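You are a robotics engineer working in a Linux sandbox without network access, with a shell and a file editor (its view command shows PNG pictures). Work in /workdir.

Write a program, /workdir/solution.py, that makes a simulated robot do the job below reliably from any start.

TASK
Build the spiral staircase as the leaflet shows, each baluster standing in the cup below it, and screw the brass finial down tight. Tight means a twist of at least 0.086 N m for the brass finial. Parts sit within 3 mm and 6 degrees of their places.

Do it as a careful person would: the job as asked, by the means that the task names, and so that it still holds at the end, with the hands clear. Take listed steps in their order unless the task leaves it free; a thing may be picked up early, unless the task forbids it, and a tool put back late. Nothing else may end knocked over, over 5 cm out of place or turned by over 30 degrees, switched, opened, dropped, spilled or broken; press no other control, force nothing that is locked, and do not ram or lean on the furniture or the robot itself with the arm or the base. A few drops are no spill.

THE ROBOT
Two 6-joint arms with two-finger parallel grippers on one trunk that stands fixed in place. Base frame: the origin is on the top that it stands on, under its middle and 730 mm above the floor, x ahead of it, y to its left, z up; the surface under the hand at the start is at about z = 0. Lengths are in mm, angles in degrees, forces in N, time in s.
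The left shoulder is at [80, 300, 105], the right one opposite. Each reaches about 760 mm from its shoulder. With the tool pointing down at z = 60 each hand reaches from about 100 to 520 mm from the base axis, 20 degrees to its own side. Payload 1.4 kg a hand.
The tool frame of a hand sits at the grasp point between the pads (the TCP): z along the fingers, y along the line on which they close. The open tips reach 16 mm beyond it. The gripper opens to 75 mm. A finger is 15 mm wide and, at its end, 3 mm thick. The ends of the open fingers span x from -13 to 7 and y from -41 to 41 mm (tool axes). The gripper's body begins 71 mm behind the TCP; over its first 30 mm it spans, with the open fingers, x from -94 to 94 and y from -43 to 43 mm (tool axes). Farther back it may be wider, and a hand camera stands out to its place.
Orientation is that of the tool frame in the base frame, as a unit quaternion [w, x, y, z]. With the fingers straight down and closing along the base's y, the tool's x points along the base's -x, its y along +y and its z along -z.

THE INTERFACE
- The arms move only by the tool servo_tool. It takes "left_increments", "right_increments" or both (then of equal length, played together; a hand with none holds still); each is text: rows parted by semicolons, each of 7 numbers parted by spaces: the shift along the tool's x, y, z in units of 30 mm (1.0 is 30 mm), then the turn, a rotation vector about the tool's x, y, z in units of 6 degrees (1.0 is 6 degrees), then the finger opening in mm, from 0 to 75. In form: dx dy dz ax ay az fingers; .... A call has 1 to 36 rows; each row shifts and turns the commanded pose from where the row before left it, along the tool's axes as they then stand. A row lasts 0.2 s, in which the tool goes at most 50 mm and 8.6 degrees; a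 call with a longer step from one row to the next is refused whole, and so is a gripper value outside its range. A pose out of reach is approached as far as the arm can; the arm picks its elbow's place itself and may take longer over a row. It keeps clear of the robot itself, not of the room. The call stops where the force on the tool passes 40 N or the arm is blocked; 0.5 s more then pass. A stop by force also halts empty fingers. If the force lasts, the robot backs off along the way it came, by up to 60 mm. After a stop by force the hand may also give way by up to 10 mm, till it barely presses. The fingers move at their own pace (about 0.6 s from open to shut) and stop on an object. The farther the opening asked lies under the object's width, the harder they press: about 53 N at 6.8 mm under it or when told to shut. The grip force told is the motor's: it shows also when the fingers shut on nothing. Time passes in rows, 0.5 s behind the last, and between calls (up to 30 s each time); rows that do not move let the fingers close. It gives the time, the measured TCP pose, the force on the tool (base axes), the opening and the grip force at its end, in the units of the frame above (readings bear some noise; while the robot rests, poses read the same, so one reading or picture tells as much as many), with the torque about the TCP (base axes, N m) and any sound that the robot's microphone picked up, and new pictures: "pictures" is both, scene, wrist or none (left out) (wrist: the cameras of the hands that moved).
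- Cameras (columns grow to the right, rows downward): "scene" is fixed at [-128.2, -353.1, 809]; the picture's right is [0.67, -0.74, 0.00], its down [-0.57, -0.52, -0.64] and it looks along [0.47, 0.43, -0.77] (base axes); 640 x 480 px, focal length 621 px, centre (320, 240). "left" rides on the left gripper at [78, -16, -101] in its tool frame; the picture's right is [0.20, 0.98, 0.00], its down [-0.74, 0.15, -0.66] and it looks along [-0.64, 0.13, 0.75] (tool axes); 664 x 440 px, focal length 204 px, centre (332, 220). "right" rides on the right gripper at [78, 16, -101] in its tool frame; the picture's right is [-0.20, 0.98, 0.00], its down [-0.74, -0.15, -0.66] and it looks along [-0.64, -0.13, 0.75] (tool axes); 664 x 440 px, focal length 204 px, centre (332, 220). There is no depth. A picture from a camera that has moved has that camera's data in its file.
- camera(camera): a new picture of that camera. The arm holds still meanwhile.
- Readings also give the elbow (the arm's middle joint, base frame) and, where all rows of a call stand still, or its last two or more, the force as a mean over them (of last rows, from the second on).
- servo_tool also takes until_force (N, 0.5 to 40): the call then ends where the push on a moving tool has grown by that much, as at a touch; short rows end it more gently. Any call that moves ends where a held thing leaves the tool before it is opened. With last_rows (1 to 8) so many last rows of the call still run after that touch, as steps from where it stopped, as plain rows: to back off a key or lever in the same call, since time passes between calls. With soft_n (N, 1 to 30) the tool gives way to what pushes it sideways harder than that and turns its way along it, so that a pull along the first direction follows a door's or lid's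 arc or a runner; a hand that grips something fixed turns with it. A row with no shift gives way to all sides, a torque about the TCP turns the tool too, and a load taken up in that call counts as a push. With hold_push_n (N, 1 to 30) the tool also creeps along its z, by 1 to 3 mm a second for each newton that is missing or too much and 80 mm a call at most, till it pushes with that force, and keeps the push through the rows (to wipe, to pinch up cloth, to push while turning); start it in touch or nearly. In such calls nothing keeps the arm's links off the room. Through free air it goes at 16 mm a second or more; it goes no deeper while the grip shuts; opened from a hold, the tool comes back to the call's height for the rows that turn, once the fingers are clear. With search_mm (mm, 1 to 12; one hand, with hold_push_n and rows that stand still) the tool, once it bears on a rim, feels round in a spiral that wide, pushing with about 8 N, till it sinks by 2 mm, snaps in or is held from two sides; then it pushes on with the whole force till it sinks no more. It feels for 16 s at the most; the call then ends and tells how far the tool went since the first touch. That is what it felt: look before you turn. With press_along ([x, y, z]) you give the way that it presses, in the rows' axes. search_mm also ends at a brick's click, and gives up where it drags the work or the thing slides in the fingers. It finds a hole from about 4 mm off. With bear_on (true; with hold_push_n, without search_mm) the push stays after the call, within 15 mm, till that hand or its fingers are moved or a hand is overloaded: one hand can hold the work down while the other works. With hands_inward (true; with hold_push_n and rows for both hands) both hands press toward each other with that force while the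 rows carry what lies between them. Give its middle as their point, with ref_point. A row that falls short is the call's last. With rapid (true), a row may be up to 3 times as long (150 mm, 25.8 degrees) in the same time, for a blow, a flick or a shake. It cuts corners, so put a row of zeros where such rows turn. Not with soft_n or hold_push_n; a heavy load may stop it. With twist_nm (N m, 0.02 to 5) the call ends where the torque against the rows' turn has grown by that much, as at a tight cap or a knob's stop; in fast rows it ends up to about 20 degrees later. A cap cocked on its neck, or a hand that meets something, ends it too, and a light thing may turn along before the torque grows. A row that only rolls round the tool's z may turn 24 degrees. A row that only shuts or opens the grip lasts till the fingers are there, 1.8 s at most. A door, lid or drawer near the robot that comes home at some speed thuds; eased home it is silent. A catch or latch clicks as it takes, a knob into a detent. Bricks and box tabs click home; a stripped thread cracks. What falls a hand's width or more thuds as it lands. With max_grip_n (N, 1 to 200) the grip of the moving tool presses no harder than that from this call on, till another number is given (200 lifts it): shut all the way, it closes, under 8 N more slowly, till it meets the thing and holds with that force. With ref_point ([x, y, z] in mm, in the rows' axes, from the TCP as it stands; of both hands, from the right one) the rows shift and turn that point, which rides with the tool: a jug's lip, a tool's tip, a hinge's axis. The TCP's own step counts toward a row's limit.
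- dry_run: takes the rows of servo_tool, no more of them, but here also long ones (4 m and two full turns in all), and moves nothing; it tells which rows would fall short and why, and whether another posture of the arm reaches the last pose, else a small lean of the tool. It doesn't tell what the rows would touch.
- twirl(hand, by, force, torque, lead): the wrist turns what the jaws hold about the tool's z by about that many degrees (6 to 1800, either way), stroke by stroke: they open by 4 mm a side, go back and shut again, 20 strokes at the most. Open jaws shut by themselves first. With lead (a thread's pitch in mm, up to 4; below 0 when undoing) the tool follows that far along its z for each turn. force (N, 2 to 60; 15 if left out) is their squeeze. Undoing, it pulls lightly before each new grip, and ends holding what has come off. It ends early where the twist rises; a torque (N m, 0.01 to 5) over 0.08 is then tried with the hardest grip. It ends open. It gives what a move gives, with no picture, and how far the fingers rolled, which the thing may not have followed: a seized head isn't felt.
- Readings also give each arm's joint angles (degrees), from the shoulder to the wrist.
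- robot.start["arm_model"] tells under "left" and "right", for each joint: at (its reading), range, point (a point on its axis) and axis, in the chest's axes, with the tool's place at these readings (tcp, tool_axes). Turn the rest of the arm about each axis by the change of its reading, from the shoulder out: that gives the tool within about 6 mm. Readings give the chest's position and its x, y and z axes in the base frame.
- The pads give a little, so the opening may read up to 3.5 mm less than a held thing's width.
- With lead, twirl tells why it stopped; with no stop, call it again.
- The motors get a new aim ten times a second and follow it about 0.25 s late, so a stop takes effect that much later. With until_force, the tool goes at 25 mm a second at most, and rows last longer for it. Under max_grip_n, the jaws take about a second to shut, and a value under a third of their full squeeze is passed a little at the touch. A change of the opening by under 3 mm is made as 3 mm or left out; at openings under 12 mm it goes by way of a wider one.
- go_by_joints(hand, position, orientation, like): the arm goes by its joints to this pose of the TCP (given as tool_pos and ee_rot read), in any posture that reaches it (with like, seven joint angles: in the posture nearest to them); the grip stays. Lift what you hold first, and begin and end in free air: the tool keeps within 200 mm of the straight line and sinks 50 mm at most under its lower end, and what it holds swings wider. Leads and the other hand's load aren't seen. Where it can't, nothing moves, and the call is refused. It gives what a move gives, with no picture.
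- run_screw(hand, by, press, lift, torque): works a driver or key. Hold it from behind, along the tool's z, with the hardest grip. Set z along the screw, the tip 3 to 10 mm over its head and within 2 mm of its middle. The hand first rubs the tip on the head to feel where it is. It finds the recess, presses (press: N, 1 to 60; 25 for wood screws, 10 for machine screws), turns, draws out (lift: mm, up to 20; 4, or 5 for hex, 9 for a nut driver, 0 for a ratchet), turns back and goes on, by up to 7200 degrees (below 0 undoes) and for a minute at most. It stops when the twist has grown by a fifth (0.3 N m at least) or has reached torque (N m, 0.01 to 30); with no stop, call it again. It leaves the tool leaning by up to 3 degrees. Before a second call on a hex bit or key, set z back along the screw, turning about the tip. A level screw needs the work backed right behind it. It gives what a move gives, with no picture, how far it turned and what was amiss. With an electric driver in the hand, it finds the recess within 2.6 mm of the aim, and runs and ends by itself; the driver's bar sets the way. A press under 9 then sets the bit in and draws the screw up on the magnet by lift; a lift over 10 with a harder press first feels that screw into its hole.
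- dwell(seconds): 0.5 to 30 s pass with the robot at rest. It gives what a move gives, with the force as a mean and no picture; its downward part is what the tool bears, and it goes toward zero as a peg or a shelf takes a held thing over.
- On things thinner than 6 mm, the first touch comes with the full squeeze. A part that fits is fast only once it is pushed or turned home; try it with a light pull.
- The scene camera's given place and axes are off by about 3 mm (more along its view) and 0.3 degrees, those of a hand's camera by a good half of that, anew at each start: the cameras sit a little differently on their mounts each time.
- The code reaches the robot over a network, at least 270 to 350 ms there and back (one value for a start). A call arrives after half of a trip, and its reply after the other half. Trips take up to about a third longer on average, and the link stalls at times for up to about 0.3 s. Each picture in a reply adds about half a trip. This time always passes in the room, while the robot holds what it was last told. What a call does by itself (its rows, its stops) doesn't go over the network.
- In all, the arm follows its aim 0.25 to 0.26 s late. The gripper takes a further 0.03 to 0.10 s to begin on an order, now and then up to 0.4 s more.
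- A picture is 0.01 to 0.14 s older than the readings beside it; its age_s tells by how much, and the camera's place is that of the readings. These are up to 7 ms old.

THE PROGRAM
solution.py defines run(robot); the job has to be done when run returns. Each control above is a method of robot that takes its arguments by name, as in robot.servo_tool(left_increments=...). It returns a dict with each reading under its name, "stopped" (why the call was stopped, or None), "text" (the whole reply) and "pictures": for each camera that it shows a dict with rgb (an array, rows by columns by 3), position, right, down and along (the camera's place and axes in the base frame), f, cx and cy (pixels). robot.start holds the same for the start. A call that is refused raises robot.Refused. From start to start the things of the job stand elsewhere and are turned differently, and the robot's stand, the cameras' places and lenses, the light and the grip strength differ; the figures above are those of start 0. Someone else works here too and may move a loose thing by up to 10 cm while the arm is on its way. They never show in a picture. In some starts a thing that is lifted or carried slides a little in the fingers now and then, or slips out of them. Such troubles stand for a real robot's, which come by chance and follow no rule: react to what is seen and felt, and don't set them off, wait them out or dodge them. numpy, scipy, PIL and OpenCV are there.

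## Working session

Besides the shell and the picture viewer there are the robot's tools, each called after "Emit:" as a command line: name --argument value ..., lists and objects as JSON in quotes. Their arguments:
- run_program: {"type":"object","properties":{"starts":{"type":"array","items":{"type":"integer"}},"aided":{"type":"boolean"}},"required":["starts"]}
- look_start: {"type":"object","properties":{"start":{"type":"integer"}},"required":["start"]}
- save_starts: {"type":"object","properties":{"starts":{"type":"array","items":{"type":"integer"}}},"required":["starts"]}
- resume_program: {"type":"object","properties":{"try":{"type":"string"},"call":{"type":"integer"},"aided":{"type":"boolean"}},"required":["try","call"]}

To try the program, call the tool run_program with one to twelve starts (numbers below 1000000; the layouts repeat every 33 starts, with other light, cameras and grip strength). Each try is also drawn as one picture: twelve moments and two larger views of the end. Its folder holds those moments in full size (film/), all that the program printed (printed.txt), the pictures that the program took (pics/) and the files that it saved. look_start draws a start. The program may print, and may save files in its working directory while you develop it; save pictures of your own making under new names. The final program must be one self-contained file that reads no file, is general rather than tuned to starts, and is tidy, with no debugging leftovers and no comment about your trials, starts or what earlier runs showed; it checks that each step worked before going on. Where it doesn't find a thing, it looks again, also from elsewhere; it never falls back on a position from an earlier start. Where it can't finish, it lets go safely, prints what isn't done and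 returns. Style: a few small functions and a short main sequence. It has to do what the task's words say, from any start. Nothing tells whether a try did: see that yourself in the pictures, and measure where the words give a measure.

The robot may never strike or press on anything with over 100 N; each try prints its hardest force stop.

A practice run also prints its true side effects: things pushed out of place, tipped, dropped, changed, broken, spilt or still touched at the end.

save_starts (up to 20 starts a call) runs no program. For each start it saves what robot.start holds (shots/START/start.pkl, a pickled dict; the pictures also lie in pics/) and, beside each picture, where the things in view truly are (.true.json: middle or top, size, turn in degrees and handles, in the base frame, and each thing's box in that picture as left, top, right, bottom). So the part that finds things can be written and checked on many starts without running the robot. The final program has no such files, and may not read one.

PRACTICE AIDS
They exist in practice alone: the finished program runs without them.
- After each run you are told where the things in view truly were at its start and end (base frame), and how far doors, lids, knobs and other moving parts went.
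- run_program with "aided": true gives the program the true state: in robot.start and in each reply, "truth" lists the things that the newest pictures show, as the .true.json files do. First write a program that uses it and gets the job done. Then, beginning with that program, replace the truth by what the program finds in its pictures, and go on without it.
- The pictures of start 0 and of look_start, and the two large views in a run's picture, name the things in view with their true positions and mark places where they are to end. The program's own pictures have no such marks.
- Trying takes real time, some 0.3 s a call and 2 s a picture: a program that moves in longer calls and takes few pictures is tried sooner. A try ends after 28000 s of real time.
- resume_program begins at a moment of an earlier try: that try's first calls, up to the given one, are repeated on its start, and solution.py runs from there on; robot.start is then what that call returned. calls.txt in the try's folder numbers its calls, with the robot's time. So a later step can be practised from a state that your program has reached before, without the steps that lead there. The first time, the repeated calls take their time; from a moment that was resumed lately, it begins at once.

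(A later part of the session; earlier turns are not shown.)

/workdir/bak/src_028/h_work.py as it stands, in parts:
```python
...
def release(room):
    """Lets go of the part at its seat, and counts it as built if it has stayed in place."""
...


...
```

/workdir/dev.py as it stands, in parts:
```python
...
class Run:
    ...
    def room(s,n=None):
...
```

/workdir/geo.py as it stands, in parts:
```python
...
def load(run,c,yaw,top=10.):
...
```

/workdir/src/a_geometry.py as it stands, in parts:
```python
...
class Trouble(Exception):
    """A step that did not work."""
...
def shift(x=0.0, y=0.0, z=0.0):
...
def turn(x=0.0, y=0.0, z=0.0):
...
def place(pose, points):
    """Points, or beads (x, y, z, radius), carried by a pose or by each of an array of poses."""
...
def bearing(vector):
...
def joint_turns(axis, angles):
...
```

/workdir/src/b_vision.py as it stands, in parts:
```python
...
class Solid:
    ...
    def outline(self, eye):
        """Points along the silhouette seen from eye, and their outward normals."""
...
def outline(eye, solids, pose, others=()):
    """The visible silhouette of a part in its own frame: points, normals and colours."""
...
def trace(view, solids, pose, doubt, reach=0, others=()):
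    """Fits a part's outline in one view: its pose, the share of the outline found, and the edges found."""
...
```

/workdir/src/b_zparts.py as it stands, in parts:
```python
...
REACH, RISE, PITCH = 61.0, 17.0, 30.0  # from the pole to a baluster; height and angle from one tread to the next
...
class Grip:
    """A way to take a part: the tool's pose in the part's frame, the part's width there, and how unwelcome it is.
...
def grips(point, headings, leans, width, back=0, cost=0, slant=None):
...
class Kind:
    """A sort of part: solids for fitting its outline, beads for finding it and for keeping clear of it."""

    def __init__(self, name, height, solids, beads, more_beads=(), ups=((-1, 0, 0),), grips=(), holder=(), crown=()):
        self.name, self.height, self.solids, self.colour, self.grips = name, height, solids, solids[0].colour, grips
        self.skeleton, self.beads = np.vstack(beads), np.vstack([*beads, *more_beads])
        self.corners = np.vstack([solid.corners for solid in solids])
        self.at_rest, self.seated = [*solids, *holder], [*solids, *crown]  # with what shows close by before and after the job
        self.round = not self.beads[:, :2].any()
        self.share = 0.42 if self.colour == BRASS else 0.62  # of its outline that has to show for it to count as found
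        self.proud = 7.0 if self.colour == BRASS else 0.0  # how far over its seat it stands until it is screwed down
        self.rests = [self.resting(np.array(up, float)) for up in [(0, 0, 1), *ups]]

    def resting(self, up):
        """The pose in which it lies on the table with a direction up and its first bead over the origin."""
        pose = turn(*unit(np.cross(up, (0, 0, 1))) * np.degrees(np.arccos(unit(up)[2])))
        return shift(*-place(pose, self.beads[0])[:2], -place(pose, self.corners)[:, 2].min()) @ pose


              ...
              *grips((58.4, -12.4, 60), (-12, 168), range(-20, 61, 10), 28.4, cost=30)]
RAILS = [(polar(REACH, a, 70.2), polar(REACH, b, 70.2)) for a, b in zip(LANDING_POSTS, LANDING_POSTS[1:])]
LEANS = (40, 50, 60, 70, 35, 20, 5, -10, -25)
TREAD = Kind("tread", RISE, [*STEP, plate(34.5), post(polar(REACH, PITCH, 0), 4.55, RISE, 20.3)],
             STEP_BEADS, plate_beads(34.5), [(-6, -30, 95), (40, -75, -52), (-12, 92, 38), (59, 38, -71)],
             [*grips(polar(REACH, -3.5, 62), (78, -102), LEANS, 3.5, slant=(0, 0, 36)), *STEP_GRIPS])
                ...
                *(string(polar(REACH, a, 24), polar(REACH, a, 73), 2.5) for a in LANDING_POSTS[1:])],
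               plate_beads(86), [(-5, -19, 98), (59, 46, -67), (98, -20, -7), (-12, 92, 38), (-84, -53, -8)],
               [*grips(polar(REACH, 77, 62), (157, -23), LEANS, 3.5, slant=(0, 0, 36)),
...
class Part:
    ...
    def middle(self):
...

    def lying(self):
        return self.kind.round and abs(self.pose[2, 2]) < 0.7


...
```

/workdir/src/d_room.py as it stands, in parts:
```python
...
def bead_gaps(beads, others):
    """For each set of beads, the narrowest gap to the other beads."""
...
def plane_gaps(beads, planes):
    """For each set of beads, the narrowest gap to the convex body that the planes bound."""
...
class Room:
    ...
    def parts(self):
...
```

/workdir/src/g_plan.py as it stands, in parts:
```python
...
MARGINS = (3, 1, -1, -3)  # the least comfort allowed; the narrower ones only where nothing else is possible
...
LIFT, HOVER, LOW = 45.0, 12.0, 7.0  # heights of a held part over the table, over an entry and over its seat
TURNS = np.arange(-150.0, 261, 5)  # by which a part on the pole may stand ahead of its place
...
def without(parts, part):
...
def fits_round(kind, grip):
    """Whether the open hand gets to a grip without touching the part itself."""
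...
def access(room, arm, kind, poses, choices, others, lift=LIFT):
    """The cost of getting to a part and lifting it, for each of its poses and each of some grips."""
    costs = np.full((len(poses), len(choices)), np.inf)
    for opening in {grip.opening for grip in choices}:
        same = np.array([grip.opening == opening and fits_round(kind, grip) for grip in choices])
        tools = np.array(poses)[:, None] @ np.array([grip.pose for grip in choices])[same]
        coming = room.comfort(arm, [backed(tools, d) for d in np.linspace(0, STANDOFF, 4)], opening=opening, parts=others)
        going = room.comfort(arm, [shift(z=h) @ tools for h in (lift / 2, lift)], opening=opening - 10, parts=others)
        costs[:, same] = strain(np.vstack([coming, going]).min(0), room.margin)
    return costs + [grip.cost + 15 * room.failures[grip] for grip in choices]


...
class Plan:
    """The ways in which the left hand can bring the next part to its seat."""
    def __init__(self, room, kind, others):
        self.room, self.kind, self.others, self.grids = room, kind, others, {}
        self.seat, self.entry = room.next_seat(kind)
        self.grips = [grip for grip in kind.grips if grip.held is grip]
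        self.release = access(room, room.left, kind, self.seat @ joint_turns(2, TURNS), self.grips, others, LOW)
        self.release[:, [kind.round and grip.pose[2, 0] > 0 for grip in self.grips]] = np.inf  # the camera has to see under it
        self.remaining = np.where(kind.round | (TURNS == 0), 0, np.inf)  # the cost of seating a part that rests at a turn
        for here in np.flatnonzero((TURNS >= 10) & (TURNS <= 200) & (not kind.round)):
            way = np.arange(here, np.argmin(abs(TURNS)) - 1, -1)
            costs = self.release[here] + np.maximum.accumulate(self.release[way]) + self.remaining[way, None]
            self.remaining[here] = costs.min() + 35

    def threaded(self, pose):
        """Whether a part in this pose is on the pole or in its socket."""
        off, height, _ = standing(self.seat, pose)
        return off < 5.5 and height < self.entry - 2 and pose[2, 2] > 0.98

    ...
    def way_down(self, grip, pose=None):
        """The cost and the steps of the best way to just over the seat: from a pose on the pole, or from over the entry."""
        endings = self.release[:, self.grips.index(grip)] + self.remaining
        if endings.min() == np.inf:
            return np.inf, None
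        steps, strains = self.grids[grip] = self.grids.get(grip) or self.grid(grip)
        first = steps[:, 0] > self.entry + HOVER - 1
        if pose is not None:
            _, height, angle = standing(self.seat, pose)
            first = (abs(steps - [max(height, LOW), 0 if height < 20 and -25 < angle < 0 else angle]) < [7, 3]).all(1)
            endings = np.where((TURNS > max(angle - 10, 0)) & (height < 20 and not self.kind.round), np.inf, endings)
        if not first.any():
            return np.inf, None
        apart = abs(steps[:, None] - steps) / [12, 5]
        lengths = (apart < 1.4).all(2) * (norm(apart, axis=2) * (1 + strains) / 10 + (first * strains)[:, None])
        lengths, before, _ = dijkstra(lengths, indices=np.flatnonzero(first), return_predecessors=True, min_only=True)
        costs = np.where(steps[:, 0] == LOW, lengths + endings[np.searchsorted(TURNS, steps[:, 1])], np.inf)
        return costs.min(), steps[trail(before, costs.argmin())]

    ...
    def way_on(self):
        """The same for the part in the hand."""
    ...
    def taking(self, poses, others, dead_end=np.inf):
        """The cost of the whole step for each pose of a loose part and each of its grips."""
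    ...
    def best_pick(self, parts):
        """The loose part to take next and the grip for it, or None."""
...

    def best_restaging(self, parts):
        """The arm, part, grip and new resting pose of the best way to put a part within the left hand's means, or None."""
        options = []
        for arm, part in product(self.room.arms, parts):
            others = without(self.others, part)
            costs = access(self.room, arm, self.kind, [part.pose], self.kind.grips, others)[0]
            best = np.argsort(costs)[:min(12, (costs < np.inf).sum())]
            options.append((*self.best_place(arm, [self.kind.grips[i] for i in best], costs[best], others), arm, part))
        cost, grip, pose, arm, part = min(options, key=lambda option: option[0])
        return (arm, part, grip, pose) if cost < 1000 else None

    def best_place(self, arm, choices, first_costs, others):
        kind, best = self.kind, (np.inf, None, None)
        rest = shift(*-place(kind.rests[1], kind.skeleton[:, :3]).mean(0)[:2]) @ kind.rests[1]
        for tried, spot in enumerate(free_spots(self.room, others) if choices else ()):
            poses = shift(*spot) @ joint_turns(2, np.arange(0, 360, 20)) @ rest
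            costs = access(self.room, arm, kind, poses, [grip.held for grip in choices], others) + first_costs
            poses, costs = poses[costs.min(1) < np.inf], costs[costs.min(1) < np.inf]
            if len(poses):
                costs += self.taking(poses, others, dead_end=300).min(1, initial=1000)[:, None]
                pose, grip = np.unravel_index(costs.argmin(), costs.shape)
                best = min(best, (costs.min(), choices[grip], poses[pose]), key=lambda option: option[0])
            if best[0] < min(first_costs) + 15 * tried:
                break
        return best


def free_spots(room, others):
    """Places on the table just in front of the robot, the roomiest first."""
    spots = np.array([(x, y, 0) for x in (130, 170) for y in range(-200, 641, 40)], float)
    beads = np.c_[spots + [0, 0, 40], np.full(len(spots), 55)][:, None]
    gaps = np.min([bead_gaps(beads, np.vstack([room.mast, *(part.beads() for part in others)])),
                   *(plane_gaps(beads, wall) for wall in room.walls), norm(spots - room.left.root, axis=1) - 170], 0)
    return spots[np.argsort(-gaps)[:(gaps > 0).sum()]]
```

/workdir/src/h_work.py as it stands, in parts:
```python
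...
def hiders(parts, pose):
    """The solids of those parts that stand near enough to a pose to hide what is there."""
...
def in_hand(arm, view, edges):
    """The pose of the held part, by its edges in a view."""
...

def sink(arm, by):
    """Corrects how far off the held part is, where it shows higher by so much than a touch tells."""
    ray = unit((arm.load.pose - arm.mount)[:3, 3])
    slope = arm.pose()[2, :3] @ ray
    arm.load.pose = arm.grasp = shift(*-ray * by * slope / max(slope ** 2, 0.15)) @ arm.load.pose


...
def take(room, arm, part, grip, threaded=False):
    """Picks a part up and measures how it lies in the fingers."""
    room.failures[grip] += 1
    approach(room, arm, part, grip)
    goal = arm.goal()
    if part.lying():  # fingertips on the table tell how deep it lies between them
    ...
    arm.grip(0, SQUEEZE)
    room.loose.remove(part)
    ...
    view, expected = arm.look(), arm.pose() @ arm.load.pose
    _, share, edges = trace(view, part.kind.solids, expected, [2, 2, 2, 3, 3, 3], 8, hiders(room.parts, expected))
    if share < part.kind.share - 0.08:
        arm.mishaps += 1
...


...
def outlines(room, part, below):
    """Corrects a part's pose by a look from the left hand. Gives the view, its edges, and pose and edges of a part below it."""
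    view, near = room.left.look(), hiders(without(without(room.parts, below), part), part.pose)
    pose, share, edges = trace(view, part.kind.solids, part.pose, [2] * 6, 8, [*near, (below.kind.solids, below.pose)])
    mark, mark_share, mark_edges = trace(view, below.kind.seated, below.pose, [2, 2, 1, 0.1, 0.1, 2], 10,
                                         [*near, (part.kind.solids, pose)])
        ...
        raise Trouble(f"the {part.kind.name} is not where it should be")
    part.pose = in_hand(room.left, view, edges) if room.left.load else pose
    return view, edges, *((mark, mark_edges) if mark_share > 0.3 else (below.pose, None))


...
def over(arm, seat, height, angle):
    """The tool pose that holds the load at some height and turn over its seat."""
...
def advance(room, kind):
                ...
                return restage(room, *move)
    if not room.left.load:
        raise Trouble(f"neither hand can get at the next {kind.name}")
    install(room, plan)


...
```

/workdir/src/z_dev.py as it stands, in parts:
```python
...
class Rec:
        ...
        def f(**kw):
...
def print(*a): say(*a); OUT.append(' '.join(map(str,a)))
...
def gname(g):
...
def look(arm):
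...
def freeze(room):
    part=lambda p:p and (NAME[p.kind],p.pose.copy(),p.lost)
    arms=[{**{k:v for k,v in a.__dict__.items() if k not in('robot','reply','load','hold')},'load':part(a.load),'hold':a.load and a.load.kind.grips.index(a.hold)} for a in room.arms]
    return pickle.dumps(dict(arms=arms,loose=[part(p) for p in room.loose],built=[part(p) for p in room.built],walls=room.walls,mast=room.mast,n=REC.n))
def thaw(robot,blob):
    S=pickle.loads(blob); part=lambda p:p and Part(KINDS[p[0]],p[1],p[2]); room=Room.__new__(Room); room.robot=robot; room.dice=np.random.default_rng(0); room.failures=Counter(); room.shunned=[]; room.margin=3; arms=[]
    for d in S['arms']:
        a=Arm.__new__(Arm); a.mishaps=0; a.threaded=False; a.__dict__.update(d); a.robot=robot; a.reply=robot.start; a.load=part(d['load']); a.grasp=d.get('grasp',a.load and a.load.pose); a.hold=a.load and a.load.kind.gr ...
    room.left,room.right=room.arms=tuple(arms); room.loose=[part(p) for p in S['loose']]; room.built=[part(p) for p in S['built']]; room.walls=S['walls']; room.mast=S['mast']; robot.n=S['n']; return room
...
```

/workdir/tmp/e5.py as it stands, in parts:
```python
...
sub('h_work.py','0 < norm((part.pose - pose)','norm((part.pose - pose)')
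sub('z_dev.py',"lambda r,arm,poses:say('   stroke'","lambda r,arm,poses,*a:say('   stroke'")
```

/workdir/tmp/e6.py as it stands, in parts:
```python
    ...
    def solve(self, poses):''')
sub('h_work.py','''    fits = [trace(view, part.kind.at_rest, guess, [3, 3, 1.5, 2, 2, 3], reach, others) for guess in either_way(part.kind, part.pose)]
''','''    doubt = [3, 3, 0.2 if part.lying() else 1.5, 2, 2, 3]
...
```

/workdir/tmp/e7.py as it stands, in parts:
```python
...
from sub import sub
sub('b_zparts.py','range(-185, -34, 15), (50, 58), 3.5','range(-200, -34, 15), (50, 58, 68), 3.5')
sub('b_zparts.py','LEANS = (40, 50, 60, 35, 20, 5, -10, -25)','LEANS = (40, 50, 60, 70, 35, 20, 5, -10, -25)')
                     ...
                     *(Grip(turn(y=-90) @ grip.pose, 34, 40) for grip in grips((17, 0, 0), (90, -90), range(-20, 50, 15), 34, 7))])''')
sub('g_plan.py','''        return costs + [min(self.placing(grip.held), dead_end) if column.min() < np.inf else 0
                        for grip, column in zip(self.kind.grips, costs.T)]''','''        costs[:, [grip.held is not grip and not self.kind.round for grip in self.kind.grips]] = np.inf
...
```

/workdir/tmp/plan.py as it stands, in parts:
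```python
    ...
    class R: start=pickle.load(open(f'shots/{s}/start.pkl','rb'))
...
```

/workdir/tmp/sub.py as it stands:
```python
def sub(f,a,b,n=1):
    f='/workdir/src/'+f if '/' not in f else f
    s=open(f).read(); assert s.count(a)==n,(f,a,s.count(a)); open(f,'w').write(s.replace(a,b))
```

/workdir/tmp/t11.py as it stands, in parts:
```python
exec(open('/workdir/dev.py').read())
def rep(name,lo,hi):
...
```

```bash
cd /workdir && export OMP_NUM_THREADS=1 && cp -r src bak/src_036b && cat > tmp/e1.py <<'E'
exec(open('/workdir/tmp/sub.py').read())
sub('b_zparts.py','''RAILS = [''','''RIGHTING_GRIPS = [grip for z in (40, 52) for side in (1, -1)
                  for grip in grips((REACH, 0, z), range(0, 360, 15), side * np.arange(30, 151, 15), 3.5, back=10, cost=60)]
RAILS = [''')
sub('b_zparts.py','[(-6, -30, 95), (40, -75, -52), (-12, 92, 38), (59, 38, -71)]','[(-6, -30, 95), (-12, 92, 38), (59, 38, -71), (40, -75, -52)]')
sub('b_zparts.py','[(-5, -19, 98), (59, 46, -67), (98, -20, -7), (-12, 92, 38), (-84, -53, -8)]','[(-5, -19, 98), (-12, 92, 38), (98, -20, -7), (-84, -53, -8), (59, 46, -67)]')
sub('b_zparts.py','''    """A sort of part: solids for fitting its outline, beads for finding it and for keeping clear of it."""
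''','''    """A sort of part: solids for fitting its outline, beads for finding it and for keeping clear of it.

    ups: the directions that may point up as it lies on the table, the handiest first."""
''')
sub('b_zparts.py','''    def lying(self):''','''    def side(self):
        """The number of the rest that it lies in: more than 1 if a tread or the landing has fallen over."""
        return 1 if self.kind.round else 1 + int(np.argmax([rest[2, :3] @ self.pose[2, :3] for rest in self.kind.rests[1:]]))

    def lying(self):''')
s=open('/workdir/src/g_plan.py').read()
a=s.index('    def best_restaging(')
s=s[:a]+'''    def best_restaging(self, parts):
        """The arm, part, grip and new resting pose of the best way to put a part within the left hand's means, or None."""
        options = []
        for arm, part in product(self.room.arms, parts):
            others, fallen = without(self.others, part), part.side() > 1
            choices = self.kind.grips + RIGHTING_GRIPS * fallen
            costs = access(self.room, arm, self.kind, [part.pose], choices, others)[0]
            best = np.argsort(costs)[:min(80 if fallen else 12, (costs < np.inf).sum())]
            options += [(*self.best_place(arm, [choices[i] for i in best], costs[best], others, side * fallen), arm, part)
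                        for side in range(1, part.side() + 1)]
        cost, grip, pose, arm, part = min(options, key=lambda option: option[0])
        return (arm, part, grip, pose) if cost < 1000 else None

    def best_place(self, arm, choices, first_costs, others, side=0):
        """The cost, grip and pose for laying a part down. A fallen one is turned onto the given side, or nearly."""
        kind, best = self.kind, (np.inf, None, None)
        for tried, spot in enumerate(free_spots(self.room, arm, others)[:10 if side else 40] if choices else ()):
            rest = kind.resting(kind.rests[side or 1][2, :3] + self.room.dice.normal(0, 0.2, 3) * (side > 0 and tried % 3 > 0))
            rest = shift(*-place(rest, kind.skeleton[:, :3]).mean(0)[:2]) @ rest
            poses = shift(*spot) @ joint_turns(2, np.arange(0, 360, 20)) @ rest
            costs = access(self.room, arm, kind, poses, [grip.held for grip in choices], others) + first_costs
            poses, costs = poses[costs.min(1) < np.inf], costs[costs.min(1) < np.inf]
            if len(poses):
                costs += self.taking(poses, others, 300 + 60 * side).min(1, initial=400 + 80 * side if side else 1000)[:, None]
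                pose, grip = np.unravel_index(costs.argmin(), costs.shape)
                best = min(best, (costs.min(), choices[grip], poses[pose]), key=lambda option: option[0])
            if best[0] < min(first_costs) + 15 * tried:
                break
        return best


def free_spots(room, arm, others):
    """Places on the table that an arm reaches: first those just in front of the robot, and of those the roomiest."""
    spots = np.array([(x, y, 0) for x in (130, 170, 250, 330) for y in range(-200, 641, 40)], float)
    beads = np.c_[spots + [0, 0, 40], np.full(len(spots), 55)][:, None]
    gaps = np.min([bead_gaps(beads, np.vstack([room.mast, *(part.beads() for part in others)])),
                   *(plane_gaps(beads, wall) for wall in room.walls),
                   norm(spots - room.left.root, axis=1) - 170, 600 - norm(spots - arm.root, axis=1)], 0)
    return spots[gaps > 0][np.argsort(1000 * (spots[:, 0] > 200)[gaps > 0] - gaps[gaps > 0])]
'''
open('/workdir/src/g_plan.py','w').write(s)
sub('g_plan.py','''grip.opening == opening and fits_round(kind, grip) for grip in choices]''','''grip.opening == opening and (grip is arm.hold or fits_round(kind, grip)) for grip in choices]''')
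sub('g_plan.py','''        self.release = access(room, room.left, kind, self.seat @ joint_turns(2, TURNS), self.grips, others, LOW)
        self.release[:, [kind.round and grip.pose[2, 0] > 0 for grip in self.grips]] = np.inf  # the camera has to see under it
''','''        self.release = self.releasing(self.grips)
''')
sub('g_plan.py','''    def threaded(self, pose):''','''    def releasing(self, grips):
        """The cost of letting go at the seat, for each turn and each grip. The camera has to see under a round part."""
        costs = access(self.room, self.room.left, self.kind, self.seat @ joint_turns(2, TURNS), grips, self.others, LOW)
        return np.where([self.kind.round and grip.pose[2, 0] > 0 for grip in grips], np.inf, costs)

    def threaded(self, pose):''')
sub('g_plan.py','''        endings = self.release[:, self.grips.index(grip)] + self.remaining
''','''        endings = self.remaining + (self.release[:, self.grips.index(grip)] if grip in self.grips else self.releasing([grip])[:, 0])
''')
# in-hand
sub('h_work.py','''def sink(arm, by):''','''def trace_load(arm, view, others):
    """Fits the held part's outline. If the part has turned in the fingers, the grip on it counts as a new one."""
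    def fit(spin):
        return trace(view, kind.solids, arm.pose() @ turn(*spin) @ arm.load.pose, [2, 2, 2, 3, 3, 3], 8, others)

    kind = arm.load.kind
    found = fit((0, 0, 0))
    if found[1] < kind.share:
        axes = arm.load.pose[:3, 2], np.array([0, 1, 0])
        turned = max((fit(angle * axis) for axis in axes for angle in (-30, -20, -10, 10, 20, 30)), key=lambda fit: fit[1])
        if turned[1] > max(found[1] + 0.12, kind.share):
            arm.load.pose = arm.grasp = inv(arm.pose()) @ turned[0]
            arm.hold = Grip(inv(arm.grasp), arm.hold.width, arm.hold.cost)
            return turned
    return found


def sink(arm, by):''')
sub('h_work.py','''    _, share, edges = trace(view, part.kind.solids, expected, [2, 2, 2, 3, 3, 3], 8, hiders(room.parts, expected))
''','''    _, share, edges = trace_load(arm, view, hiders(room.parts, expected))
''')
sub('h_work.py','''    view, near = room.left.look(), hiders(without(without(room.parts, below), part), part.pose)
    pose, share, edges = trace(view, part.kind.solids, part.pose, [2] * 6, 8, [*near, (below.kind.solids, below.pose)])
''','''    left, hold = room.left, room.left.hold
    view, near = left.look(), hiders(without(without(room.parts, below), part), part.pose)
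    behind = [*near, (below.kind.solids, below.pose)]
    pose, share, edges = trace_load(left, view, behind) if left.load else trace(view, part.kind.solids, part.pose, [2] * 6, 8, behind)
    if left.hold is not hold:
        raise Trouble(f"the {part.kind.name} has turned in the fingers")
''')
sub('h_work.py','part.pose = in_hand(room.left, view, edges) if room.left.load else pose','part.pose = in_hand(left, view, edges) if left.load else pose')
sub('z_dev.py',"'hold':a.load and a.load.kind.grips.index(a.hold)}","'hold':a.load and (a.load.kind.grips.index(a.hold) if a.hold in a.load.kind.grips else (a.hold.pose,a.hold.width,a.hold.cost))}")
sub('z_dev.py',"a.load.kind.grips[d['hold']]","(Grip(*d['hold']) if isinstance(d['hold'],tuple) else a.load.kind.grips[d['hold']])")
sub('/workdir/dev.py',"a.load.kind.grips[d['hold']]","(Grip(*d['hold']) if isinstance(d['hold'],tuple) else a.load.kind.grips[d['hold']])")
sub('/workdir/dev.py',"room.failures=Counter(","room.margin=3; room.failures=Counter(")
E
python tmp/e1.py; cat > tmp/s18.py <<'E'
exec(open('tmp/s12.py').read())
r=Run('036_start9'); room=r.room(262); L=room.left; v=r.view((266,'left')); L.pose=lambda:r.V[266,'left']['hand']
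t0=time.time(); f=trace_load(L,v,hiders(room.parts,L.pose()@L.load.pose)); print(f[1],time.time()-t0,L.hold in TREAD.grips,bearing(f[0][:3,0]),[t for t in r.V[266,'left']['truth'] if t['centre'][2]>60 and 'tread' in t['name'] and t['centre'][1]<-50][0]['yaw'])
for room.margin in MARGINS:
    p=Plan(room,TREAD,room.parts); print(room.margin,p.way_on()[0], p.best_place(L,[L.hold],[0],room.parts)[::2])
print(free_spots(room,L,room.parts)[:,:2].tolist())
r=Run('036_start7'); room=r.room(570); part=[p for p in room.loose if p.kind is TREAD][0]; print(part.side(),part.pose[2,:3],part.middle())
for k in range(4):
    t0=time.time()
    for room.margin in MARGINS:
        p=Plan(room,TREAD,room.parts); pick=p.best_pick([part]); m=None if pick else p.best_restaging([part])
        if pick or m: break
    print(room.margin,'%.0fs'%(time.time()-t0),pick and gname(pick[1]),m and (m[0].name,gname(m[2]),m[3][:3,3],m[3][2,:3]))
    if not m: break
    part.pose=m[3]; R=TREAD.rests[part.side()]; part.pose=shift(*m[3][:2,3])@turn(z=bearing(m[3][:3,0])-bearing(R[:3,0]))@R
E
python tmp/s18.py | cut -c1-400
```

```text
0.8586956521739131 0.672644853591919 False 20.370321794932487 20.0
3 148.66805476863917 (inf, None)
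1 128.8344555383909 (inf, None)
-1 128.8344555383909 (inf, None)
-3 128.8344555383909 (inf, None)
[[130.0, -200.0], [130.0, -160.0], [130.0, -120.0], [170.0, -120.0], [130.0, 120.0], [130.0, -80.0], [330.0, -80.0], [250.0, -80.0], [250.0, -120.0], [330.0, -120.0], [330.0, -40.0], [250.0, -40.0], [250.0, 200.0], [250.0, 0.0], [330.0, 280.0], [330.0, 240.0], [330.0, 360.0], [330.0, 320.0]]
4 [ 0.41 -0.74 -0.54] [178.96  60.96  19.12]
3 5s None ('left', 'b-30/-105', array([ 114.76, -107.59,   15.75]), array([ 0.72,  0.51, -0.46]))
3 7s None ('right', 'b-105/105', array([119.03, -33.86,   8.43]), array([0.18, 0.93, 0.31]))
3 2s -102/70 None
```

```bash
cd /workdir && export OMP_NUM_THREADS=1 && cat > tmp/e1.py <<'E'
exec(open('/workdir/tmp/sub.py').read())
sub('g_plan.py','''        """The cost, grip and pose for laying a part down. A fallen one is turned onto the given side, or nearly."""
        kind, best = self.kind, (np.inf, None, None)
        for tried, spot in enumerate(free_spots(self.room, arm, others)[:10 if side else 40] if choices else ()):
            rest = kind.resting(kind.rests[side or 1][2, :3] + self.room.dice.normal(0, 0.2, 3) * (side > 0 and tried % 3 > 0))
''','''        """The cost, grip and pose for laying a part down, if need be a little tilted. A fallen one is turned onto the given side."""
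        kind, best = self.kind, (np.inf, None, None)
        spots = free_spots(self.room, arm, others)[:8 if side else 24] if choices else ()
        for tried, (tilt, spot) in enumerate(product((0, 0.2, 0.2), spots)):
            if best[0] < (np.inf if tilt else min(first_costs) + 15 * (tried - 1)):
                break
            rest = kind.resting(kind.rests[side or 1][2, :3] + self.room.dice.normal(0, tilt, 3))
''')
sub('g_plan.py','''                pose, grip = np.unravel_index(costs.argmin(), costs.shape)
                best = min(best, (costs.min(), choices[grip], poses[pose]), key=lambda option: option[0])
            if best[0] < min(first_costs) + 15 * tried:
                break
''','''                pose, grip = np.unravel_index(costs.argmin(), costs.shape)
                best = min(best, (costs.min() + 300 * tilt, choices[grip], poses[pose]), key=lambda option: option[0])
''')
sub('h_work.py','''    if not room.left.load:
        raise Trouble(f"neither''','''    if not room.left.load:
        parts[room.dice.integers(len(parts))].lost = True
        raise Trouble(f"neither''')
E
python tmp/e1.py; python tmp/s18.py | cut -c1-200; grep -B3 -A1 -h "sticks" runs/036_start{3,18,24}/log.txt | grep -v steady | sed 's/  */ /g' | cut -c1-150 | head -50; grep -h "lags" runs/036_start3/log.txt | sed 's/  */ /g' | cut -c1-330 | awk 'length>140'
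```

```text
0.8586956521739131 0.5894277095794678 False 20.370321794932487 20.0
3 148.66805476863917 (np.float64(257.2551596024743), array([[  0.48,  -0.86,  -0.14, 108.35],
       [  0.84,   0.5 ,  -0.18,  86.79],
       [  0.23,  -0.03,   0.97,   2.06],
       [  0.  ,   0.  ,   0.  ,   1.  ]]))
1 128.8344555383909 (np.float64(225.21290796132456), array([[  0.76,   0.64,  -0.08,  97.58],
       [ -0.64,   0.77,   0.09, 151.01],
       [  0.12,  -0.02,   0.99,   1.11],
       [  0.  ,   0.  ,   0.  ,   1.  ]]))
-1 128.8344555383909 (np.float64(165.44463093642258), array([[   0.5 ,   -0.85,    0.19,  294.51],
       [   0.87,    0.49,   -0.06, -119.09],
       [  -0.04,    0.2 ,    0.98,    1.8 ],
       [   0.  ,    0.  ,    0.  ,    1.  ]]))
-3 128.8344555383909 (np.float64(285.37267185085017), array([[   0.67,    0.66,   -0.34,  112.1 ],
       [  -0.53,    0.74,    0.41, -147.13],
       [   0.52,   -0.1 ,    0.85,    4.72],
       [   0.  ,    0.  ,    0.  ,    1.  ]]))
[[130.0, -200.0], [130.0, -160.0], [130.0, -120.0], [170.0, -120.0], [130.0, 120.0], [130.0, -80.0], [330.0, -80.0], [250.0, -80.0], [250.0, -120.0], [330.0, -120.0], [330.0, -40.0], [250.0, -40.0], [
4 [ 0.41 -0.74 -0.54] [178.96  60.96  19.12]
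3 5s None ('right', 'b-210/150', array([ 190.31, -100.76,   18.57]), array([ 0.59,  0.38, -0.71]))
3 2s None ('right', 'b-210/150', array([ 190.31, -100.76,   18.57]), array([ 0.59,  0.38, -0.71]))
3 2s None ('right', 'b-210/150', array([ 190.31, -100.76,   18.57]), array([ 0.59,  0.38, -0.71]))
3 2s None ('right', 'b-210/150', array([ 190.31, -100.76,   18.57]), array([ 0.59,  0.38, -0.71]))
 480 1323 sight [ -0.2 0.7 125.6] a-11.5 hand[0.1 0.1 2.4][-2.5 0.6 -1.9] w3.1 lag[-0.8 0.6 1.9] Lt0.83 Lr0.71 base [430.7 533.7] T[423 527 109] y-68 
 482 1330 sight [ 0.1 0.7 108.9] a-9.8 hand[0. 0.3 2.4][-2.3 0.7 -1.5] w3.1 lag[0.5 0.3 0.2] Lt0.81 Lr0.94 base [430.7 533.7] T[423 527 109] y-68 t0
 482 1330 lower [430.7 533.7 99. ] ..
 500 1385 Trouble: the tread sticks on the pole.
--
 502 1388 STEP 7 tread cpu 84 mem 191
 503 1388 sight [-0. 0. 85.5] a-9.1 hand[0.4 0.3 2. ][-1. 0.3 -0.5] w3.1 lag[-0.9 0.5 -0.2] Lt0.82 Lt0.00 base [428.7 534.1] T[424 527 109] y-68 t0
 503 1388 lower [428.7 534.1 99. ] ..
 520 1443 Trouble: the tread sticks on the pole.
--
 522 1445 STEP 7 tread cpu 86 mem 191
 523 1445 sight [-0.1 -0. 71.4] a-5.4 hand[0.7 0.8 1.7][0.2 0.1 0.6] w3.1 lag[ 0.3 -0.1 -2.9] Lt0.86 Lt0.35 base [428.3 534.4] T[424 527 109] y-68 t0
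 523 1445 lower [428.3 534.4 99. ] ..
 539 1498 Trouble: the tread sticks on the pole.
--
 541 1500 STEP 7 tread cpu 88 mem 191
 542 1500 sight [-0. 0. 73.5] a-4.9 hand[0.9 2. 1.3][ 1.6 -0.1 0.9] w3.1 lag[ 0.1 -0.5 -1.1] Lt0.88 Lt0.27 base [428.1 534.9] T[424 527 109] y-68 t0
 542 1500 lower [428.1 534.9 99. ] ..
 558 1553 Trouble: the tread sticks on the pole.
--
 392 1085 sight [ -0. 0.3 156.7] a40.1 hand[0.8 0.5 0.5][-0.9 -0.1 -0.1] w3.1 lag[ 0.4 0.6 -1.1] Lt0.92 Lr0.93 base [404.5 124.4] T[402 122 109] y-3 t
 394 1092 sight [ 0.3 -0.1 140.6] a40.0 hand[0.9 0.4 0.4][-0.9 -0.2 -0.1] w3.1 lag[ 0.3 -0.1 -1.7] Lt0.91 Lr0.99 base [404.5 124.4] T[402 122 109] y-3
 394 1092 lower [404.5 124.4 65. ] ..
 414 1151 Trouble: the tread sticks on the pole.
--
 416 1154 STEP 5 tread cpu 73 mem 179
 417 1154 sight [-0.1 0. 97. ] a23.6 hand[ 0.3 -0.1 1. ][-1.5 0.6 -0.3] w3.1 lag[-0.2 -0.5 -0. ] Lt0.80 Lt0.84 base [405.6 123.6] T[402 122 109] y-3 t
 417 1154 lower [405.6 123.6 65. ] ..
 437 1214 Trouble: the tread sticks on the pole.
--
 590 1615 sight [ -0.1 0.6 108.5] a30.1 hand[ 0.9 -0.1 -0.1][-0.2 0. -0.1] w3.1 lag[0.1 0.4 2.5] Lt0.90 Lr0.97 base [352.3 99.5] T[354 100 109] y-89 t
 592 1622 sight [ 0.3 0.1 91.8] a30.0 hand[ 0.7 -0.3 -0.1][-0.3 0.3 -0.2] w3.1 lag[0.4 0.7 0.7] Lt0.91 Lr1.00 base [352.3 99.5] T[354 100 109] y-89 t0
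 592 1622 lower [352.3 99.5 116. ] ..
 613 1682 Trouble: the tread sticks on the pole.
```

```bash
cd /workdir; wc -l src/*.py; cat mk.sh; ls runs | tail -15
```

```text
   142 src/a_geometry.py
   351 src/b_vision.py
   141 src/b_zparts.py
   157 src/c_arm.py
   163 src/d_room.py
   125 src/e_find.py
   148 src/f_survey.py
   175 src/g_plan.py
   446 src/h_work.py
    67 src/i_main.py
   110 src/z_dev.py
  2025 total
#!/bin/sh
# ./mk.sh final | ./mk.sh 'LIMIT=3;TROUBLES=2' [RUN CALL]
cd /workdir
if [ "$1" = final ]; then cat src/[a-y]_*.py > solution.py; else cat src/[a-z]_*.py > solution.py; echo "$1" >> solution.py; fi
if [ -n "$2" ]; then python - "$2" "$3" >> solution.py <<'PY'
import pickle,glob,sys,base64
e=[e for e in pickle.load(open(glob.glob('/workdir/runs/%s*'%sys.argv[1])[0]+'/log.pkl','rb')) if e['tag']=='state' and e['n']==int(sys.argv[2])][0]
print('STATE=%r'%base64.b64encode(e['blob']))
PY
fi
python -m py_compile solution.py && wc -l solution.py
033_start26
034_start26
035_start26
036_start0
036_start1
036_start10
036_start14
036_start18
036_start2
036_start24
036_start25
036_start3
036_start4
036_start7
036_start9
```

```bash
cd /workdir; cat src/g_plan.py
```

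```text
# ---------------------------------------------------------------- choosing grips and ways

MARGINS = (3, 1, -1, -3)  # the least comfort allowed; the narrower ones only where nothing else is possible
STANDOFF = 36.0  # how far from a grip the hand begins and ends
LIFT, HOVER, LOW = 45.0, 12.0, 7.0  # heights of a held part over the table, over an entry and over its seat
TURNS = np.arange(-150.0, 261, 5)  # by which a part on the pole may stand ahead of its place


def backed(poses, distance):
    """Tool poses drawn back and up."""
    poses = np.array(poses)
    poses[..., :3, 3] += distance * unit([0, 0, 1] - poses[..., :3, 2])
    return poses


def without(parts, part):
    return [other for other in parts if other is not part]


def strain(comfort, margin):
    return np.where(comfort > margin, (np.maximum(14 - comfort, 0) / 2.5) ** 2 + 10 * np.maximum(3 - comfort, 0), np.inf)


@lru_cache(maxsize=None)
def fits_round(kind, grip):
    """Whether the open hand gets to a grip without touching the part itself."""
    poses = np.array([backed(grip.pose, d) for d in np.linspace(0, STANDOFF, 4)])
    return hand_gaps(kind.beads, poses, grip.opening).min() > 2.5


def access(room, arm, kind, poses, choices, others, lift=LIFT):
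    """The cost of getting to a part and lifting it, for each of its poses and each of some grips."""
    costs = np.full((len(poses), len(choices)), np.inf)
    for opening in {grip.opening for grip in choices}:
        same = np.array([grip.opening == opening and (grip is arm.hold or fits_round(kind, grip)) for grip in choices])
        tools = np.array(poses)[:, None] @ np.array([grip.pose for grip in choices])[same]
        coming = room.comfort(arm, [backed(tools, d) for d in np.linspace(0, STANDOFF, 4)], opening=opening, parts=others)
        going = room.comfort(arm, [shift(z=h) @ tools for h in (lift / 2, lift)], opening=opening - 10, parts=others)
        costs[:, same] = strain(np.vstack([coming, going]).min(0), room.margin)
    return costs + [grip.cost + 15 * room.failures[grip] for grip in choices]


def standing(seat, pose):
    """How a part stands to its seat: how far off the axis, how high, and by how much it is turned."""
    local = inv(seat) @ pose
    return norm(local[:2, 3]), local[2, 3], wrap(bearing(local[:3, 0]) - 80) + 80


class Plan:
    """The ways in which the left hand can bring the next part to its seat."""

    def __init__(self, room, kind, others):
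        self.room, self.kind, self.others, self.grids = room, kind, others, {}
        self.seat, self.entry = room.next_seat(kind)
        self.grips = [grip for grip in kind.grips if grip.held is grip]
        self.release = self.releasing(self.grips)
        self.remaining = np.where(kind.round | (TURNS == 0), 0, np.inf)  # the cost of seating a part that rests at a turn
        for here in np.flatnonzero((TURNS >= 10) & (TURNS <= 200) & (not kind.round)):
            way = np.arange(here, np.argmin(abs(TURNS)) - 1, -1)
            costs = self.release[here] + np.maximum.accumulate(self.release[way]) + self.remaining[way, None]
            self.remaining[here] = costs.min() + 35

    def releasing(self, grips):
        """The cost of letting go at the seat, for each turn and each grip. The camera has to see under a round part."""
        costs = access(self.room, self.room.left, self.kind, self.seat @ joint_turns(2, TURNS), grips, self.others, LOW)
        return np.where([self.kind.round and grip.pose[2, 0] > 0 for grip in grips], np.inf, costs)

    def threaded(self, pose):
        """Whether a part in this pose is on the pole or in its socket."""
        off, height, _ = standing(self.seat, pose)
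        return off < 5.5 and height < self.entry - 2 and pose[2, 2] > 0.98

    def grid(self, grip):
        """The (height, turn) steps through which a grip can carry the part, and the strain of each."""
        heights = np.linspace(LOW, self.entry + HOVER, round(self.entry / 12) + 2)
        steps = np.stack(np.meshgrid(heights, TURNS, indexing="ij"), -1).reshape(-1, 2)
        if not self.kind.round:  # low down, the rail has to stay ahead of the baluster before it
            steps = steps[(abs(steps[:, 1] - 103) < 100) | (steps[:, 0] > 62) | (steps == [LOW, 0]).all(1)]
        poses = self.seat @ joint_turns(2, steps[:, 1])
        poses[:, :3, 3] += steps[:, :1] * self.seat[:3, 2]
        comfort = self.room.comfort(self.room.left, poses @ grip.pose, opening=grip.opening - 10, parts=self.others)
        strains = strain(comfort, self.room.margin)
        return steps[strains < np.inf], strains[strains < np.inf]

    def way_down(self, grip, pose=None):
        """The cost and the steps of the best way to just over the seat: from a pose on the pole, or from over the entry."""
        endings = self.remaining + (self.release[:, self.grips.index(grip)] if grip in self.grips else self.releasing([grip])[:, 0])
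        if endings.min() == np.inf:
            return np.inf, None
        steps, strains = self.grids[grip] = self.grids.get(grip) or self.grid(grip)
        first = steps[:, 0] > self.entry + HOVER - 1
        if pose is not None:
            _, height, angle = standing(self.seat, pose)
            first = (abs(steps - [max(height, LOW), 0 if height < 20 and -25 < angle < 0 else angle]) < [7, 3]).all(1)
            endings = np.where((TURNS > max(angle - 10, 0)) & (height < 20 and not self.kind.round), np.inf, endings)
        if not first.any():
            return np.inf, None
        apart = abs(steps[:, None] - steps) / [12, 5]
        lengths = (apart < 1.4).all(2) * (norm(apart, axis=2) * (1 + strains) / 10 + (first * strains)[:, None])
        lengths, before, _ = dijkstra(lengths, indices=np.flatnonzero(first), return_predecessors=True, min_only=True)
        costs = np.where(steps[:, 0] == LOW, lengths + endings[np.searchsorted(TURNS, steps[:, 1])], np.inf)
        return costs.min(), steps[trail(before, costs.argmin())]

    @lru_cache(maxsize=200)
    def placing(self, grip):
        return self.way_down(grip)[0]

    def way_on(self):
        """The same for the part in the hand."""
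        left = self.room.left
        return self.way_down(left.hold, left.pose() @ left.load.pose if left.threaded else None)

    def possible(self):
        return any(self.placing(grip) < np.inf for grip in self.grips)

    def taking(self, poses, others, dead_end=np.inf):
        """The cost of the whole step for each pose of a loose part and each of its grips."""
        costs = access(self.room, self.room.left, self.kind, poses, self.kind.grips, others)
        costs[:, [grip.held is not grip and not self.kind.round for grip in self.kind.grips]] = np.inf
        return costs + [min(self.placing(grip.held), dead_end) if column.min() < np.inf else 0
                        for grip, column in zip(self.kind.grips, costs.T)]

    def retaking(self, pose):
        """The same for a part that is on the pole already."""
        costs = access(self.room, self.room.left, self.kind, [pose], self.kind.grips, self.others, LOW)
        return costs + [self.way_down(grip.held, pose @ grip.pose @ inv(grip.held.pose))[0]
                        if cost < np.inf and grip.cost == grip.held.cost else np.inf for grip, cost in zip(self.kind.grips, costs[0])]

    def best_pick(self, parts):
        """The loose part to take next and the grip for it, or None."""
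        costs = np.vstack([self.retaking(part.pose) if self.threaded(part.pose)
                           else self.taking([part.pose], without(self.others, part)) for part in parts])
        part, grip = np.unravel_index(costs.argmin(), costs.shape)
        return (parts[part], self.kind.grips[grip]) if costs.min() < np.inf else None

    def best_restaging(self, parts):
        """The arm, part, grip and new resting pose of the best way to put a part within the left hand's means, or None."""
        options = []
        for arm, part in product(self.room.arms, parts):
            others, fallen = without(self.others, part), part.side() > 1
            choices = self.kind.grips + RIGHTING_GRIPS * fallen
            costs = access(self.room, arm, self.kind, [part.pose], choices, others)[0]
            best = np.argsort(costs)[:min(80 if fallen else 12, (costs < np.inf).sum())]
            options += [(*self.best_place(arm, [choices[i] for i in best], costs[best], others, side * fallen), arm, part)
                        for side in range(1, part.side() + 1)]
        cost, grip, pose, arm, part = min(options, key=lambda option: option[0])
        return (arm, part, grip, pose) if cost < 1000 else None

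    def best_place(self, arm, choices, first_costs, others, side=0):
        """The cost, grip and pose for laying a part down, if need be a little tilted. A fallen one is turned onto the given side."""
        kind, best = self.kind, (np.inf, None, None)
        spots = free_spots(self.room, arm, others)[:8 if side else 24] if choices else ()
        for tried, (tilt, spot) in enumerate(product((0, 0.2, 0.2), spots)):
            if best[0] < (np.inf if tilt else min(first_costs) + 15 * (tried - 1)):
                break
            rest = kind.resting(kind.rests[side or 1][2, :3] + self.room.dice.normal(0, tilt, 3))
            rest = shift(*-place(rest, kind.skeleton[:, :3]).mean(0)[:2]) @ rest
            poses = shift(*spot) @ joint_turns(2, np.arange(0, 360, 20)) @ rest
            costs = access(self.room, arm, kind, poses, [grip.held for grip in choices], others) + first_costs
            poses, costs = poses[costs.min(1) < np.inf], costs[costs.min(1) < np.inf]
            if len(poses):
                costs += self.taking(poses, others, 300 + 60 * side).min(1, initial=400 + 80 * side if side else 1000)[:, None]
                pose, grip = np.unravel_index(costs.argmin(), costs.shape)
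                best = min(best, (costs.min() + 300 * tilt, choices[grip], poses[pose]), key=lambda option: option[0])
        return best


def free_spots(room, arm, others):
    """Places on the table that an arm reaches: first those just in front of the robot, and of those the roomiest."""
    spots = np.array([(x, y, 0) for x in (130, 170, 250, 330) for y in range(-200, 641, 40)], float)
    beads = np.c_[spots + [0, 0, 40], np.full(len(spots), 55)][:, None]
    gaps = np.min([bead_gaps(beads, np.vstack([room.mast, *(part.beads() for part in others)])),
                   *(plane_gaps(beads, wall) for wall in room.walls),
                   norm(spots - room.left.root, axis=1) - 170, 600 - norm(spots - arm.root, axis=1)], 0)
    return spots[gaps > 0][np.argsort(1000 * (spots[:, 0] > 200)[gaps > 0] - gaps[gaps > 0])]
```

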